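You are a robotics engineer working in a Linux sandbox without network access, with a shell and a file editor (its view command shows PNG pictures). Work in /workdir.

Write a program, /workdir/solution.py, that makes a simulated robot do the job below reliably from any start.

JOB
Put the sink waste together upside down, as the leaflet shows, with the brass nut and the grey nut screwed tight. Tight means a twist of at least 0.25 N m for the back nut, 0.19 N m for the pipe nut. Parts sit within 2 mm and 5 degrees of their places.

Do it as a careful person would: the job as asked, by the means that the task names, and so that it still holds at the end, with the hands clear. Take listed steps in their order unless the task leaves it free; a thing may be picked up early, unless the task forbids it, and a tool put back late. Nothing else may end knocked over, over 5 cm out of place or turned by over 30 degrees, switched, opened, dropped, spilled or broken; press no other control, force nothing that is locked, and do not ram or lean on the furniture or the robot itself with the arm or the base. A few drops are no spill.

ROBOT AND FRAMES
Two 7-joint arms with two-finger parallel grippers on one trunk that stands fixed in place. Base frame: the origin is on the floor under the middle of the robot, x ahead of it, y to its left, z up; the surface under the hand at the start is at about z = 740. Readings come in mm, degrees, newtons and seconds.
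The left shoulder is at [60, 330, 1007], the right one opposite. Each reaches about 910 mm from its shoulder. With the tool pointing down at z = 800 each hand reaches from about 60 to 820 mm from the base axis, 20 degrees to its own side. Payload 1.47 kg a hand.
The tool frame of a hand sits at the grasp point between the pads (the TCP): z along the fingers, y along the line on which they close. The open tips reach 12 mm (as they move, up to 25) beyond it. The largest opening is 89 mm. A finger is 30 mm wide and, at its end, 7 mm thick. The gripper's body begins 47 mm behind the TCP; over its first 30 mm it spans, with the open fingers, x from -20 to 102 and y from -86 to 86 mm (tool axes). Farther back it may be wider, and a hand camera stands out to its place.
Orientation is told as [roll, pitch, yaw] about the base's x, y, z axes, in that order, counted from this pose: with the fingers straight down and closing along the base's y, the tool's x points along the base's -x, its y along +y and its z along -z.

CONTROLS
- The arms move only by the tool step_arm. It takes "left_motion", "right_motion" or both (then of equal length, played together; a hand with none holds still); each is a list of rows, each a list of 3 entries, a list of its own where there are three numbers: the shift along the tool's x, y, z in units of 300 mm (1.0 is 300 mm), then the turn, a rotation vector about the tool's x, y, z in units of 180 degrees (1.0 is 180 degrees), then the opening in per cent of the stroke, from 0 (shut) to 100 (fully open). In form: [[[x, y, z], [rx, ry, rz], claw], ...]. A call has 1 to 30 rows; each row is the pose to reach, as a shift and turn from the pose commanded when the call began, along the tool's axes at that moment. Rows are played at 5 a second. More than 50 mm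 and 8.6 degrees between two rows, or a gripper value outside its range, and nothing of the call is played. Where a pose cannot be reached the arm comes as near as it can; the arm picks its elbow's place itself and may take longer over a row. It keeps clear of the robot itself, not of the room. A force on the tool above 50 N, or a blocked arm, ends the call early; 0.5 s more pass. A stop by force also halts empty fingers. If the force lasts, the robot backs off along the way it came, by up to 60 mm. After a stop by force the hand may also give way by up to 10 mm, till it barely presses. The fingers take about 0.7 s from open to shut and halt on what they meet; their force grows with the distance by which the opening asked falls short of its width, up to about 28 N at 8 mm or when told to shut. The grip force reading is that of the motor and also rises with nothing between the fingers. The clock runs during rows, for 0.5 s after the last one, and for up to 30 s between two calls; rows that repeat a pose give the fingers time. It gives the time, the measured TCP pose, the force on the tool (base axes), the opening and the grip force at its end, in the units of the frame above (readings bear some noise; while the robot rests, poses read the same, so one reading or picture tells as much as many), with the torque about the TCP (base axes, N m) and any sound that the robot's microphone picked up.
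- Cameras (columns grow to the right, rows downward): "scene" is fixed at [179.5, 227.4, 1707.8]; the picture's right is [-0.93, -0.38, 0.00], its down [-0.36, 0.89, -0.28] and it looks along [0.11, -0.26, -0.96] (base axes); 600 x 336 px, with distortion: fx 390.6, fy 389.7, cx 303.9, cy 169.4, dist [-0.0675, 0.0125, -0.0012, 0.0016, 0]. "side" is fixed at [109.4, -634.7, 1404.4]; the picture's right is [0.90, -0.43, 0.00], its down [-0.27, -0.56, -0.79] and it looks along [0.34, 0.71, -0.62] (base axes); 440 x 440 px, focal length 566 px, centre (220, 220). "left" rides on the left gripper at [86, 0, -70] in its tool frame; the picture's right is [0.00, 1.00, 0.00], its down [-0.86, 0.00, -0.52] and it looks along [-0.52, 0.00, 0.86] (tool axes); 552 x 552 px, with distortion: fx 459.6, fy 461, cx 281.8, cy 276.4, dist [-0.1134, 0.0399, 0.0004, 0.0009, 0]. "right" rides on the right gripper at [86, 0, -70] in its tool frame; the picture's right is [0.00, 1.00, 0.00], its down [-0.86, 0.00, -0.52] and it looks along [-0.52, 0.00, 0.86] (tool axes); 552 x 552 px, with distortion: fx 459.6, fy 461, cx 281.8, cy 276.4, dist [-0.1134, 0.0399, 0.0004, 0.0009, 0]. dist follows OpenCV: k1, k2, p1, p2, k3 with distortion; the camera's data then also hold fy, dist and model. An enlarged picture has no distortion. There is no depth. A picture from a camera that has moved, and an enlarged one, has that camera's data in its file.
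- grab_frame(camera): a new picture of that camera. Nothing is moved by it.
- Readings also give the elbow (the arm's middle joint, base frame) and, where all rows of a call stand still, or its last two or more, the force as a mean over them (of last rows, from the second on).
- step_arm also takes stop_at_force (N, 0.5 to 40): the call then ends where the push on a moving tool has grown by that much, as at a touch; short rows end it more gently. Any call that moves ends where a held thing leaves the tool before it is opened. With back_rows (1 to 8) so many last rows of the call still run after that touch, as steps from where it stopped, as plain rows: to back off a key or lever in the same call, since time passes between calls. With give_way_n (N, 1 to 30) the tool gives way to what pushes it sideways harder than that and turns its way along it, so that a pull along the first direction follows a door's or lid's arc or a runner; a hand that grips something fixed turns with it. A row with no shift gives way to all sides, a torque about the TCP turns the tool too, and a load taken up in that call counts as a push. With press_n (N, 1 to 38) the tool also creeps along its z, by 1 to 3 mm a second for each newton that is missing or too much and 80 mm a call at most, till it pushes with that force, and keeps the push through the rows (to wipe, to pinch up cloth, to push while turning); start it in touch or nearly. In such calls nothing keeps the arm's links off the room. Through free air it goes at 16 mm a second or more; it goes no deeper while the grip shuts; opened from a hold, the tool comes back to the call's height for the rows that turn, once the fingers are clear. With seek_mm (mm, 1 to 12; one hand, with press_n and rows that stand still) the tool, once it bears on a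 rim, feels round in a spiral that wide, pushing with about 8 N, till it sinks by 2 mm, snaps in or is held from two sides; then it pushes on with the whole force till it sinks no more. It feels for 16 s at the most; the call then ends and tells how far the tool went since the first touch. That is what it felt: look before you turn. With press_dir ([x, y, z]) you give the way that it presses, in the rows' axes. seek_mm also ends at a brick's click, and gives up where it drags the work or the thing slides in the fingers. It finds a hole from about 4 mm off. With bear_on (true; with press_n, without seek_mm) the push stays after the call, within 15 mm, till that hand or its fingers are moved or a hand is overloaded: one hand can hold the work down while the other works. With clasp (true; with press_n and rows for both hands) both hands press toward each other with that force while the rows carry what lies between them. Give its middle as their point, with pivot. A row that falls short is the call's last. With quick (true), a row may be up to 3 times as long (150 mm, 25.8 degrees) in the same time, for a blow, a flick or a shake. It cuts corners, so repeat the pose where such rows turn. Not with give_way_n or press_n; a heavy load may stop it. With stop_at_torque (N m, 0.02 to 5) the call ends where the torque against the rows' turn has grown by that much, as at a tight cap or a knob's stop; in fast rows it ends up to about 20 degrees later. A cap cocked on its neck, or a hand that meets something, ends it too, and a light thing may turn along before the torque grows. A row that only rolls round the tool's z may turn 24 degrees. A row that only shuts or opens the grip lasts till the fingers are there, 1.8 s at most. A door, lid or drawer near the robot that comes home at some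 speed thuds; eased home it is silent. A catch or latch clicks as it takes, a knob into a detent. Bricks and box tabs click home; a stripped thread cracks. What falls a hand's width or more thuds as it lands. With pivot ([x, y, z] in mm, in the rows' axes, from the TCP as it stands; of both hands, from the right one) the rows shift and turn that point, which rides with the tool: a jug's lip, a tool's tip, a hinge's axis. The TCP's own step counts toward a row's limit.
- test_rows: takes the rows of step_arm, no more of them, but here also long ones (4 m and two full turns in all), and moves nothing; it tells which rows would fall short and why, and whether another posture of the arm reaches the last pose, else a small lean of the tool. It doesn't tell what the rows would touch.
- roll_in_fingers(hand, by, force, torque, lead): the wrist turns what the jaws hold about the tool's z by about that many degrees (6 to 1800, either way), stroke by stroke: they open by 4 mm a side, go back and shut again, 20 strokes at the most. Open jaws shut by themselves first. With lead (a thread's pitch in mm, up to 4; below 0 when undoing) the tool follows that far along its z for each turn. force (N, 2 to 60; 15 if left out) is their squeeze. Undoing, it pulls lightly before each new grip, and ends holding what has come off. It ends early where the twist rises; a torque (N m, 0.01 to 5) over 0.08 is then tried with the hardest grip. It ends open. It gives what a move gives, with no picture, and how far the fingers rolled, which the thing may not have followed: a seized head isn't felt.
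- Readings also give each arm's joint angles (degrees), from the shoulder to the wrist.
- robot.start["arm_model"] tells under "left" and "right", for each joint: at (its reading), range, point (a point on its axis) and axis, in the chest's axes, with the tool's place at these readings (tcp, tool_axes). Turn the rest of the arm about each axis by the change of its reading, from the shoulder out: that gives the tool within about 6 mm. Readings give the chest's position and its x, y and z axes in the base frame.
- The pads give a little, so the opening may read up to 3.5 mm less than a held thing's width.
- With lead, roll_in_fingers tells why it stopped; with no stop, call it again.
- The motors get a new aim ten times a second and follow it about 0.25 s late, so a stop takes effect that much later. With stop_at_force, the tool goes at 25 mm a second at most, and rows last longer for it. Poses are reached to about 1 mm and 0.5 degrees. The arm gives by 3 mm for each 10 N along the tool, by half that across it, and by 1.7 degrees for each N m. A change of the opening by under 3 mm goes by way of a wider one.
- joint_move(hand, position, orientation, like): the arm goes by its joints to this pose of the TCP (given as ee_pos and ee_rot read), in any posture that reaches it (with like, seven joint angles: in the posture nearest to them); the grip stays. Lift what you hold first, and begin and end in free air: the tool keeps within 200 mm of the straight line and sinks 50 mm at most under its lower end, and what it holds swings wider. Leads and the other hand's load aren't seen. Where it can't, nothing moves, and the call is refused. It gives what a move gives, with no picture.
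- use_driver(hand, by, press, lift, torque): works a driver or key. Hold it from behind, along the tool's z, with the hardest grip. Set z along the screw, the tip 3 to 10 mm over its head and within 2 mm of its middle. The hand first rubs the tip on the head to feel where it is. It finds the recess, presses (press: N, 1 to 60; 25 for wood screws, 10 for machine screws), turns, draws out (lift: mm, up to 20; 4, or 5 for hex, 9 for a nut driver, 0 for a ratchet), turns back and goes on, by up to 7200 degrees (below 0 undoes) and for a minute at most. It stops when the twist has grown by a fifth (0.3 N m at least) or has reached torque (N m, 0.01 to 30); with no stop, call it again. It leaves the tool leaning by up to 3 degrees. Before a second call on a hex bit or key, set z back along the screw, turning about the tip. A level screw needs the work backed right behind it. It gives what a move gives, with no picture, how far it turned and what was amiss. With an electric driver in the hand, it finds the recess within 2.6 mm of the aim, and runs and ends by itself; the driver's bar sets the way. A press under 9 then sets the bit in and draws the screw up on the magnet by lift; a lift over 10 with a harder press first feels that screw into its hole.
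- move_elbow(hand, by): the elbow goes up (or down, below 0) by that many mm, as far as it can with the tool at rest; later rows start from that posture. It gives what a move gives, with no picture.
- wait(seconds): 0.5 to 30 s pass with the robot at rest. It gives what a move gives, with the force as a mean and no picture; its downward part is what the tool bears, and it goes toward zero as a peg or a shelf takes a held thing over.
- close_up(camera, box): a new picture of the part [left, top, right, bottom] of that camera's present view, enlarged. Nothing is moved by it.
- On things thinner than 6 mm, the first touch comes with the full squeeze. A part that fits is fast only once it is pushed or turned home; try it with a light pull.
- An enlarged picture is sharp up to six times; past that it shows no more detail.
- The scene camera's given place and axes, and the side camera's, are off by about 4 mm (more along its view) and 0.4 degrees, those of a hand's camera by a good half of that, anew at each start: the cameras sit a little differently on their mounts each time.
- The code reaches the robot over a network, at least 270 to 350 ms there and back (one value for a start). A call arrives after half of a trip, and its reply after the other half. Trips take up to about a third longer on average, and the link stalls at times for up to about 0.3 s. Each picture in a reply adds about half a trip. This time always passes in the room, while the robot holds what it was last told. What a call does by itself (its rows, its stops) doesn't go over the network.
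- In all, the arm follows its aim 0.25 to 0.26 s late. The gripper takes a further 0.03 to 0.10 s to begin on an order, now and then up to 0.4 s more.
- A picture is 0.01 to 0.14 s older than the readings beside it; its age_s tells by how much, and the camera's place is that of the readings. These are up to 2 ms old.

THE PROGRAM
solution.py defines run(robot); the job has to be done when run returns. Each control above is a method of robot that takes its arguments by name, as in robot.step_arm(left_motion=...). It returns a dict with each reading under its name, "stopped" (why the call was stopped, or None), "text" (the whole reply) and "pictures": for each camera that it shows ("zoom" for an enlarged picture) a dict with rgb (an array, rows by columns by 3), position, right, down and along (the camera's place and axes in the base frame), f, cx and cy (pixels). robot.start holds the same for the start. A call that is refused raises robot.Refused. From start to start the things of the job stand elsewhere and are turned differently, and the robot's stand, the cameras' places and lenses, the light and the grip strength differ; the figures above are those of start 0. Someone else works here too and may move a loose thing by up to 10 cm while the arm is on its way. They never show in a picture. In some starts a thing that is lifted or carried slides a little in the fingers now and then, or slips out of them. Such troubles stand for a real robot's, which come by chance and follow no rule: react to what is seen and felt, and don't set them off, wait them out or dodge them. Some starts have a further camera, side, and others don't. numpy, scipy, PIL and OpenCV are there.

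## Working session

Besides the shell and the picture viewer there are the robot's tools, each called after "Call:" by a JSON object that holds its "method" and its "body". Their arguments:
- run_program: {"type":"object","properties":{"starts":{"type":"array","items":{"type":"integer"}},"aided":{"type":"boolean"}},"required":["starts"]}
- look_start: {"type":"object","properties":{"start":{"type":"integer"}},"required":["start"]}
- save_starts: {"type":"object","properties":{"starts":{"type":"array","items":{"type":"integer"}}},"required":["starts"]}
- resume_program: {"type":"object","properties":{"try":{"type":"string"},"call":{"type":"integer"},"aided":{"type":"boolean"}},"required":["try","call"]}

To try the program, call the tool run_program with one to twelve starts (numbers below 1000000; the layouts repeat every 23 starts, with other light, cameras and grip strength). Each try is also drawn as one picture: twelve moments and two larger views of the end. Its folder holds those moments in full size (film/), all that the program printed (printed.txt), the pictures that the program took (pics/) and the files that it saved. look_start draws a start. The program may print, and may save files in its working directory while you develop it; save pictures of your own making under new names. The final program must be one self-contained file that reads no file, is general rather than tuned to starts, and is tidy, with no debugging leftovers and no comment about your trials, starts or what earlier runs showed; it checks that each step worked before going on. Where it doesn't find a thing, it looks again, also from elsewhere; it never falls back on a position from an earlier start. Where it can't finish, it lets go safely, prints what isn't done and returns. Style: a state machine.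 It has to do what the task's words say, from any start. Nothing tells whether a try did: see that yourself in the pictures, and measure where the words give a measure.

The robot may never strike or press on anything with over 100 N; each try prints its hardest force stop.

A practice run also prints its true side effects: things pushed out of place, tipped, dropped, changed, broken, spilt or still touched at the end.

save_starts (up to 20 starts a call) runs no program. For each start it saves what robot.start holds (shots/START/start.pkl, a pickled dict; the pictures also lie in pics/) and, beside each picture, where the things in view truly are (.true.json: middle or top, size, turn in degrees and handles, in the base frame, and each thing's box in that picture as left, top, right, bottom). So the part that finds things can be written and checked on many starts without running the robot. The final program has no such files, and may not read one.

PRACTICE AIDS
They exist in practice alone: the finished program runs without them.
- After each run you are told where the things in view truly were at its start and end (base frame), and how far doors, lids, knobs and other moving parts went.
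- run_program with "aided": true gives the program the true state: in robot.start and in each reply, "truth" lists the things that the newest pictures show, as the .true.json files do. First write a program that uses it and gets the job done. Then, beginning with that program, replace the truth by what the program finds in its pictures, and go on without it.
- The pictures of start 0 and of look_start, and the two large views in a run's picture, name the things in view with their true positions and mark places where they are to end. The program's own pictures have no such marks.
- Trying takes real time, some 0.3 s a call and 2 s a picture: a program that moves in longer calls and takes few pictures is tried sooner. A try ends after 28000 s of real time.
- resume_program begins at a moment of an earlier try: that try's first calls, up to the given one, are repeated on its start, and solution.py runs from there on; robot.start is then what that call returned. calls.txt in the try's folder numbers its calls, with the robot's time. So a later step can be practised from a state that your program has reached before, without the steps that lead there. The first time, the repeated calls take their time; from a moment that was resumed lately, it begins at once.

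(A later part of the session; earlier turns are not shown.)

```bash
cd /workdir; cat src/c_vision.py; cat dev/dbg.py dev/exp.py dev/build.sh
```

```text
# ---------------------------------------------------------------- pictures

class View:
    """A picture from a hand's camera, with the pose of the camera and of the fingers before it."""

    def __init__(self, picture, hand, gap, mount):
        self.rgb = picture['rgb']
        self.tones = np.sqrt(self.rgb.astype(np.float32) + 4) * 16
        axes = Rotation.from_matrix(np.c_[picture['right'], picture['down'], picture['along']]).as_matrix()
        self.camera = hand @ mount @ hand.inverse() @ Pose(np.array(picture['position'], float), axes)
        self.hand, self.fingers = hand, finger_boxes(gap)
        self.focal = np.array([picture['f'], picture.get('fy', picture['f'])], float)
        self.centre = np.array([picture['cx'], picture['cy']], float)
        self.distortion = picture.get('dist', np.zeros(5))
        self.plans = {}

    def moved(self, hand, gap):
        """The same camera with the hand elsewhere, for telling what it would see."""
        view = copy.copy(self)
        view.camera, view.hand, view.fingers = hand @ self.hand.inverse() @ self.camera, hand, finger_boxes(gap)
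        return view

    @property
    def eye(self):
        return self.camera.p

    def rays(self, pixels):
        flat_pixels = (np.array(pixels) - self.centre) / self.focal
        ideal = cv2.undistortPoints(flat_pixels[:, None], np.eye(3), np.array(self.distortion, float))[:, 0]
        return unit(np.c_[ideal, np.ones(len(ideal))] @ self.camera.R.T)

    def project(self, points):
        q = self.camera.to_local(points)
        x, y = np.moveaxis(q[..., :2] / np.maximum(q[..., 2:], 1.0), -1, 0)
        k1, k2, p1, p2, k3 = self.distortion
        r2 = np.minimum(x * x + y * y, 1.5)
        gain = 1 + r2 * (k1 + r2 * (k2 + r2 * k3))
        return np.stack([x * gain + 2 * p1 * x * y + p2 * (r2 + 2 * x * x),
                         y * gain + p1 * (r2 + 2 * y * y) + 2 * p2 * x * y], -1) * self.focal + self.centre

    def scale(self, point):
        """Pixels per mm at a point."""
        return self.focal[0] / max(self.camera.to_local(point)[2], 20.0)

    def shows(self, points, others=()):
        """Which points are in the picture and hidden neither by the fingers nor by the other parts."""
        pixels = self.project(points)
        seen = ((pixels > 2) & (pixels < np.array(self.rgb.shape[1::-1]) - 3)).all(-1)
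        eye = self.hand.to_local(self.eye)
        rays = self.hand.to_local(points) - eye + 1e-6
        pace = np.moveaxis(1 / rays, -1, 0).astype(np.float32)
        for low, high in self.fingers:
            a, b = ([side * k for side, k in zip((corner - eye).tolist(), pace)] for corner in (low - 0.8, high + 0.8))
            seen &= np.minimum(a, b).max(0) > np.minimum(np.maximum(a, b).min(0), 1.0)
        for part, pose in others:
            seen[seen] = ~part.hides(pose.to_local(points[seen]), pose.to_local(self.eye))
        return seen

    def sample(self, image, pixels):
        pixels = pixels.astype(np.float32)
        return cv2.remap(image, pixels[..., 0], pixels[..., 1], cv2.INTER_LINEAR, borderMode=cv2.BORDER_REPLICATE)

    def plan(self, level):
        """The picture laid on the level plane at that height, in cells of 2 mm.

        Gives the cells' places, their colours, which of them are seen and the edges in 8 directions.
        """
        if level not in self.plans:
            drop = self.eye[2] - level
            middle = self.eye + self.camera.z * drop / max(-self.camera.z[2], 0.5)
            steps = np.arange(-2 * int(0.4 * drop + 25), 2 * int(0.4 * drop + 25))
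            grid = np.dstack(np.meshgrid(middle[0] + steps, middle[1] + steps, [level])).astype(np.float32)
            pixels = self.project(grid)
            blur = max(0.4 * self.scale(middle), 0.3)
            tones = cv2.GaussianBlur(self.sample(cv2.GaussianBlur(self.tones, None, blur), pixels), None, 0.6)
            dx, dy = (cv2.Sobel(tones, cv2.CV_32F, k, 1 - k, scale=0.125) for k in (1, 0))
            xx, yy, xy = (dx * dx).sum(2), (dy * dy).sum(2), (dx * dy).sum(2)
            weight = 1 / (xx + yy + 36)
            cells = grid[::2, ::2]
            seen = self.shows(cells)
            edges = []
            for twice in np.arange(8) * np.pi / 4:
                along = ((yy - xx) * np.cos(twice) - 2 * xy * np.sin(twice)) * weight
                edges.append(cv2.dilate(np.maximum(along, 0).astype(np.float32) ** 3, np.ones((3, 3)))[::2, ::2] * seen)
            edges = np.array(edges)
            self.plans[level] = cells, self.sample(self.rgb, pixels[::2, ::2]), seen, edges - np.roll(edges, 4, 0) / 2
        return self.plans[level]


def shades(rgb):
    r, g, b = np.moveaxis(np.log(rgb.astype(np.float32) + 6), -1, 0)
    return np.stack([r - g, b - g, np.maximum(np.maximum(r, g), b)], -1)


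def likeness(part, rgb):
    """From 0 to 1: how well these colours suit the part."""
    return 1 / (1 + ((((shades(rgb) - part.colour[0]) / part.colour[1]) ** 2).sum(-1) / 2) ** 2)


def measure(view, part, pose, span, others):
    """Looks across each edge of the part for edges in the picture, up to span mm away.

    Gives their offsets in mm, their strengths, and the change of offset with a shift of each point.
    """
    points, tangents, _ = part.sketch(pose, view.eye)
    seen = view.shows(points, others)
    points, tangents = points[seen], tangents[seen]
    if len(points) < 20:
        return None
    scale, pixels = view.scale(part.middle(pose)), view.project(points)
    along = unit(view.project(points + 0.1 * tangents) - pixels)
    normal = along[:, ::-1] * [-1, 1]
    step = 0.5 if span * scale < 12 else 1.0
    reach = np.ceil(span * scale / step) + 4
    offsets = np.arange(-reach, reach + 1) * step
    lines = pixels[:, None] + offsets[:, None] * normal[:, None]
    profile = sum(view.sample(view.tones, lines + k * scale * along[:, None]) for k in (-0.6, -0.2, 0.2, 0.6)) / 4
    profile = cv2.GaussianBlur(profile, (5, 1), 0.5 / step, sigmaY=0.01)
    slope = np.linalg.norm(profile[:, 2:] - profile[:, :-2], axis=2) / (2 * step)
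    before, here, after = slope[:, :-2], slope[:, 1:-1], slope[:, 2:]
    peak = (here > before) & (here >= after)
    where = (offsets[2:-2] + peak * step / 2 * (before - after) / np.minimum(before - 2 * here + after, -1e-6)) / scale
    strength = peak * here ** 2 / (here ** 2 + 25)
    best = np.argsort(-strength, axis=1)[:, :6]
    change = np.stack([((view.project(points + 0.1 * e) - pixels) * normal).sum(1) for e in np.eye(3)], 1)
    sector = (np.round(np.arctan2(along[:, 1], along[:, 0]) * 6 / np.pi) % 6).astype(int)
    share = 1 / np.sqrt(np.bincount(sector)[sector] / len(sector))
    return (np.take_along_axis(where, best, 1), np.take_along_axis(strength, best, 1), change / (0.1 * scale),
            points, share / share.mean())


def fit(view, part, pose, spans, others, upright):
    """Moves the part until its edges lie on those of the picture. Gives the pose and a score from 0 to 1."""
    for span in spans:
        found = measure(view, part, pose, span, others)
        if not found:
            return pose, 0.0
        where, strength, change, points, share = found
        middle = part.middle(pose)
        tilts = np.cross(points - middle, change) @ pose.R[:, :2] / 25
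        jacobian = np.c_[change, tilts * (not upright)]
        damping = np.eye(5) * len(points) * 1e-4 * span ** 3
        move = np.zeros(5)
        for sigma in np.geomspace(span / 2, max(0.15, span / 8), 12):
            error = where - (jacobian @ move)[:, None]
            weight = strength * np.exp(-0.5 * (error / sigma) ** 2)
            normal = (jacobian.T * weight.sum(1)) @ jacobian + damping
            move += np.linalg.solve(normal, jacobian.T @ (weight * error).sum(1) - damping @ move)
        pose = part.centred(middle + move[:3], turn(np.degrees(pose.R[:, :2] @ move[3:] / 25)) @ pose.z)
    sigma = max(0.25, 0.6 / view.scale(middle))
    return pose, ((strength * np.exp(-0.5 * (error / sigma) ** 2)).max(1) * share).mean()


def colour_match(view, part, pose, others):
    """From 0 to 1: how well the colours where the part is in sight suit it."""
    faces = part.sketch(pose, view.eye)[2]
    faces = faces[view.shows(faces, others)]
    return likeness(part, view.sample(view.rgb, view.project(faces)[None])).mean() if len(faces) else 0.0


def in_sight(view, part, pose, others=()):
    """The share of the part's near side that a picture shows."""
    return view.shows(part.sketch(pose, view.eye)[2], others).mean()


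def leaning(*tilts):
    """Axes all round, for pairs of a tilt and a count."""
    return [turn(heading(a) * tilt) @ UP for tilt, count in tilts for a in np.arange(count) * 360 / count]


STANDING = leaning((0, 1))
PROPPED = leaning((0, 1), (13, 6), (26, 12))
LYING = leaning((93, 48))


def search(view, part, axes, ground, count, region=lambda point: True, possible=lambda pose: True):
    """The poses in a picture that look most like the part resting with one of these axes."""
    rise = -part.lowest(part.centred(np.zeros(3), axes[0]))
    level = 5 * round((ground + rise) / 5)
    cells, rgb, seen, edges = view.plan(level)
    size, rim, colour = int(np.clip(750 / rise, 16, 40)), 45, likeness(part, rgb) * seen
    layers = np.concatenate([edges / 90, colour[None] / 60]).astype(np.float32)
    layers = np.pad(layers, ((0, 0), (rim, rim + size), (rim, rim + size)))
    windows = np.lib.stride_tricks.sliding_window_view(layers, (size, size), (1, 2))
    busy = cv2.blur(np.maximum(edges, 0).max(0), (35, 35)) * cv2.blur(colour, (35, 35))
    hits, chosen = [], []
    for i, j in product(range(0, len(cells), size), repeat=2):
        middle = cells[i, j] + [size, size, 0]
        if busy[i:i + size, j:j + size].max() < 0.004 or not region(middle):
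            continue
        for axis in axes:
            points, tangents, faces = part.sketch(part.centred(middle, axis), view.eye)
            rays = np.vstack([spread(points, 90), spread(faces, 40), spread(points + tangents, 90)]) - view.eye
            marks = (view.eye + rays * (level - view.eye[2]) / rays[:, 2:] - middle)[:, :2]
            run = marks[130:] - marks[:90]
            layer = np.r_[np.round(np.arctan2(run[:, 1], run[:, 0]) * 8 / np.pi).astype(int) % 8, [8] * 40]
            dj, di = np.clip(np.round(marks[:130] / 2), -rim, rim).astype(int).T + rim
            score = windows[layer, i + di, j + dj].sum(0)
            down, right = np.unravel_index(score.argmax(), score.shape)
            hits.append((score.max(), cells[i, j] + [2 * right, 2 * down, 0], axis))
    for score, middle, axis in sorted(hits, key=lambda hit: -hit[0]):
        if len(chosen) == count or score < 0.3:
            break
        if all(np.linalg.norm(middle - part.middle(pose)) > 12 for pose in chosen) and possible(part.centred(middle, axis)):
            chosen.append(part.centred(middle, axis))
    return chosen


def solve_mount(sightings):
    """The small shift and turn of a hand's camera that brings its sightings of one point together.

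    Each sighting is a pose of the hand and the point as seen from there. Gives the correction,
    in the tool's frame, the point, and the largest miss across the line of sight that is left.
    """
    rows, values = [np.c_[np.diag([0.02] * 3 + [10.0] * 3), np.zeros((6, 3))]], [np.zeros(6)]
    for hand, point in sightings:
        sight = hand.to_local(point) - CAMERA.p
        weight = swing(UP, hand.R @ sight).T * [[1], [1], [0.08]]
        rows.append(weight @ np.c_[hand.R, hand.R @ np.cross(np.eye(3), sight).T, -np.eye(3)])
        values.append(-weight @ point)
    rows, values = np.vstack(rows), np.concatenate(values)
    x = np.linalg.lstsq(rows, values, rcond=None)[0]
    R = turn(np.degrees(x[3:6]))
    return Pose(CAMERA.p + x[:3] - R @ CAMERA.p, R), x[6:], np.abs(rows @ x - values)[6:].max()


LIKELY, SEEN, CLEAR, SHARP = 0.25, 0.4, 0.6, 0.72

Sighting = namedtuple('Sighting', 'pose score')
Block = namedtuple('Block', 'top half')


def judge(view, part, pose, spans=(2.5, 1.5, 1), others=(), upright=False):
    """Fits the part if the picture takes in enough of it; the score is for edges and colour together."""
    if in_sight(view, part, pose) < 0.5:
        return Sighting(pose, 0.0)
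    pose, score = fit(view, part, pose, spans, others, upright)
    return Sighting(pose, score * min(1.0, colour_match(view, part, pose, others) / 0.5))


def best(sightings):
    return max(sightings, key=lambda sighting: sighting.score, default=Sighting(None, 0.0))


def best_of(view, part, poses, others=(), upright=False):
    """The best fit that can be had from these rough poses."""
    upright = upright or part is WASTE
    tries = sorted((judge(view, part, pose, (4, 2.5), others, upright) for pose in poses), key=lambda one: -one.score)
    return best(judge(view, part, one.pose, (2, 1.5, 1), others, upright) for one in tries[:3] if one.score > 0.1)


def refine(view, part, pose, others=(), rounds=3):
    """Fits from near a pose. While the fit is poor it tries other tilts, then other distances too."""
    level = abs(pose.z[2]) < 0.6
    rest = unit(flat(pose.z)) if level else UP * np.sign(pose.z[2])
    axes = [rest] + [swing(UP, rest) @ axis for axis in leaning((5 if part is PIPE else 18, 6 * (part is not WASTE)))]
    sight = unit(part.middle(pose) - view.eye)
    found = best_of(view, part, [pose, part.centred(part.middle(pose), rest)], others)
    if rounds > 1 and found.score < SHARP:
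        start, pivot = found.pose or pose, part.height * (0.5 if level else pose.z[2] > 0)
        poses = [Pose.along(start.p + (start.z - axis) * pivot, axis) for axis in axes]
        found = best([found, best_of(view, part, poses, others)])
    if rounds > 2 and found.score < CLEAR:
        poses = [part.centred(part.middle(pose) + sight * far, axis) for axis in axes for far in (-7, 0, 7)]
        found = best([found, best_of(view, part, poses, others)])
    return found


def triangulate(a, b):
    """Points of the room that two pictures both show."""
    sift = cv2.SIFT_create()
    (marks_a, codes_a), (marks_b, codes_b) = (sift.detectAndCompute(view.rgb.max(2), None) for view in (a, b))
    if min(len(marks_a), len(marks_b)) < 10:
        return np.zeros((0, 3))
    pairs = [m for m, n in cv2.BFMatcher().knnMatch(codes_a, codes_b, k=2) if m.distance < 0.75 * n.distance]
    if not pairs:
        return np.zeros((0, 3))
    u, v = a.rays([marks_a[m.queryIdx].pt for m in pairs]), b.rays([marks_b[m.trainIdx].pt for m in pairs])
    normal, base = np.cross(u, v), b.eye - a.eye
    depth = (np.cross(base, v) * normal).sum(1) / np.maximum((normal ** 2).sum(1), 1e-9)
    return (a.eye + u * depth[:, None])[(np.abs(unit(normal) @ base) < 3) & (depth > 100) & (depth < 700)]


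def plane_through(points, eye):
    """The plane on which most of the points lie, with its z toward the eye, or None."""
    if len(points) < 25:
        return None
    triples = points[np.random.default_rng(0).integers(len(points), size=(400, 3))]
    on = max((np.abs((points - p) @ (unit(cross(q - p, r - p)) + 1e-9)) < 2 for p, q, r in triples
              if np.linalg.norm(cross(q - p, r - p)) > 100), key=np.sum, default=[])
    if np.sum(on) < 25:
        return None
    middle = points[on].mean(0)
    normal = np.linalg.svd(points[on] - middle)[2][2]
    return Pose.along(middle, normal * np.sign(normal @ (eye - middle)))


def board_round(foot, views):
    """The middle, the axes and the half sizes of the plain rectangle on which the waste stands."""
    plans = [view.plan(round(foot[2]))[:3] for view in views]
    places = np.vstack([cells[seen] for cells, _, seen in plans])[:, :2] - foot[:2]
    hues = np.vstack([shades(rgb[seen])[:, :2] for _, rgb, seen in plans])
    hue = np.median(hues[np.abs(np.hypot(*places.T) - 55) < 10], axis=0)
    alike, seen = np.zeros((2, 500, 500))
    cell = tuple(np.clip(np.round(places / 2).astype(int) + 250, 0, 499).T)
    np.add.at(alike, cell, np.linalg.norm(hues - hue, axis=1) < 0.17)
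    np.add.at(seen, cell, 1)
    mask = cv2.morphologyEx((alike > 0.5 * seen).astype(np.uint8), cv2.MORPH_OPEN, np.ones((12, 12)))
    _, labels, sizes, _ = cv2.connectedComponentsWithStats(mask)
    if len(sizes) < 2:
        return None
    inside = (np.argwhere(labels == 1 + sizes[1:, 4].argmax()) - 250.5) * 2
    middle, sides, angle = cv2.minAreaRect(inside.astype(np.float32))
    axes = turn(UP * (angle + 90 * (sides[0] > sides[1])))
    return Block(Pose(foot + np.r_[middle, 0], axes), np.sort(sides) / 2 + 1)

# ---- debug layer
import time as _time, pickle as _pickle
np.set_printoptions(precision=1,suppress=True,linewidth=220)
_call=Link.call
_D={'n':0,'truth':{},'views':0,'depth':0}
CAP=1000
class _Cap(BaseException): pass
def call(self,control,**kw):
    if self.readings['t']>CAP: raise _Cap()
    st=_call(self,control,**kw); r=self.readings
    h=kw.get('hand') or ('left' if 'left_motion' in kw else 'right' if 'right_motion' in kw else None)
    if h is None: return st
    n=len(kw.get(h+'_motion',[]))
    print(f"      {h[0]} {control[:5]}{n} t{r['t']}",r[h+'_ee_pos'],r[h+'_ee_rot'],'F',r.get(h+'_mean force',r[h+'_contact_force']),'T',r[h+'_wrist_torque'],'g',r[h+'_finger_gap'],r[h+'_grasp_force'],'q',[int(q) for q in r[h+'_joint angles']],r['stopped'] or '',[l for l in r['text'].split('\n') if not l.startswith(('left_','right_','chest','t:','stopped'))] or '',{k:v for k,v in kw.items() if k in ('press_n','seek_mm','stop_at_torque','stop_at_force')} or '',flush=True)
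    return st
Link.call=call
_look=Arm.look
def look(self,*a,**k):
    v=_look(self,*a,**k); _D['views']+=1; v.number=_D['views']
    try: _pickle.dump(dict(rgb=cv2.imencode('.png',v.rgb)[1],camera=tuple(v.camera),hand=tuple(v.hand),fingers=v.fingers,focal=v.focal,centre=v.centre,distortion=v.distortion,truth=dict(_D['truth'])),open(f'v{v.number:03d}.pkl','wb'))
    except Exception as e: print('no save',e)
    return v
Arm.look=look
def _wrapfit(name):
    f=globals()[name]
    def g(view,part,*a,**k):
        _D['depth']+=1; s=f(view,part,*a,**k); _D['depth']-=1
        if _D['depth']==0 and k.get('rounds')!=1:
            t=_D['truth'].get(part.name); m=part.middle(s.pose) if s.pose else None
            print(f"    SEE v{getattr(view,'number',0)} {part.name} {s.score:.2f}",m,s.pose and 'tilt %.1f'%angle_between(s.pose.z,UP),('err %s tilt %s'%(m-t['centre'],t.get('tilt'))) if t and s.pose else '',flush=True)
            try: _pickle.dump((part.name,s.pose and tuple(s.pose),[(p.name,tuple(q)) for p,q in (a[1] if len(a)>1 else [])],[tuple(q) for q in (a[0] if isinstance(a[0],list) else [a[0]])]),open(f"v{view.number:03d}.fit",'ab'))
            except Exception as e: pass
        return s
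    globals()[name]=g
_wrapfit('refine'); _wrapfit('best_of')
def _wrapstate(name):
    f=getattr(Job,name)
    def g(self,*a,**k):
        print(f"STATE {name} {self.part and self.part.name} t{self.link.readings['t']} cpu{_time.process_time():.0f}",flush=True); return f(self,*a,**k)
    setattr(Job,name,g)
for _n in 'clear_view find_waste calibrate find_leaflet survey find_part approach grasp align insert check set_down find_stack reach_nut screw tighten check_nut inspect finish recover give_up turn_over'.split():
    if hasattr(Job,_n): _wrapstate(_n)
_sm=solve_mount
def solve_mount(s):
    r=_sm(s); print('    MOUNT',len(s),r[0].p,rotvec(r[0].R)*10,r[1],'miss %.2f'%r[2]); return r
class _Spy:
    def __init__(self,robot): self.r=robot
    def __getattr__(self,n):
        f=getattr(self.r,n)
        if n not in ('grab_frame','close_up'): return f
        def g(**k):
            r=f(**k); _D['truth']={t['name']:t for t in r.get('truth',[])}; return r
        return g
def _setup(job): pass
#EXP
def run(robot):
    job=Job(_Spy(robot)); _setup(job)
    try: job.run()
    except _Cap: print('TIME CAP')
    print('END t',job.link.readings['t'],'stack',len(job.room.stack),'tight',len(job.tight))

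def _rel(job,tag):
    job.link.robot.grab_frame(camera=job.arm.side); T=_D['truth']; n=T.get(job.part.name); w=T.get('sink waste')
    if not (n and w):
        job.link.robot.grab_frame(camera='scene'); T={**T,**_D['truth']}; n=T.get(job.part.name); w=T.get('sink waste')
    print('    REL',tag,job.part.name,n and (n['yaw'],n['centre']),w and w['yaw'],'rel',n and w and wrap(w['yaw']-n['yaw']),{k:v['yaw'] for k,v in T.items() if k in ('back nut','parts board','tail pipe')},flush=True)
def _tighten(self):
    arm,nut=self.arm,self.part; thread=THREADS[nut]; print('STATE ladder',nut.name,self.link.readings['t'])
    _rel(self,'start')
    for thr in ((0.2,0.3,0.4,0.55) if nut is BACK_NUT else (0.16,0.23,0.3)):
        arm.open(0); y0=azimuth(arm.pose.R[:,1])
        why=arm.press([arm.aim]*6+self.arc(arm.aim,0,45,3),thread.press if nut is BACK_NUT else 0.78*float(arm.read('grasp_force')),stop_at_torque=thr)
        turned=wrap(y0-azimuth(arm.pose.R[:,1])); self.swing_back()
        _rel(self,f'grip thr {thr} reached {"torque" in why} turned {turned:.0f}')
        if thr<0.21 and 'torque' not in why: return self.again(self.screw)
    if nut is PIPE_NUT:
        top=Pose(self.room.foot+UP*(nut.seat+nut.height)-self.tool.R@[-14,0,tip_reach(37)-1],self.tool.R)
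        for thr in (0.3,0.42):
            arm.move(top.shifted(UP*6),step=10); arm.open(37.5); self.lower(top.shifted(-UP*4),9,5,2); y0=azimuth(arm.pose.R[:,1])
            why=arm.press([arm.aim]*6+self.arc(arm.aim,0,45,3),35,stop_at_torque=thr)
            turned=wrap(y0-azimuth(arm.pose.R[:,1])); up=top.shifted(UP*6)
            arm.follow([up.turned(-UP*turned,self.room.foot)]*3+self.arc(up,turned,0,8),1,nut.opening,2)
            _rel(self,f'top thr {thr} reached {"torque" in why} turned {turned:.0f}')
    self.tight.append(nut)
    return self.check
Job.tighten=_tighten
def _setup(job):
    global STROKE_STEP,QUICK
    if int(abs(job.link.robot.start['left_ee_pos'][0])*10)%2: STROKE_STEP,QUICK=16,dict(quick=True)
    print('VARIANT',STROKE_STEP,QUICK)
cd /workdir
if [ "$1" = clean ]; then cat src/*.py > solution.py
elif [ -n "$1" ]; then (cat src/*.py; sed -e "/^#EXP/r $1" dev/dbg.py) > solution.py
else cat src/*.py dev/dbg.py > solution.py; fi
python -m py_compile solution.py && wc -l solution.py
```

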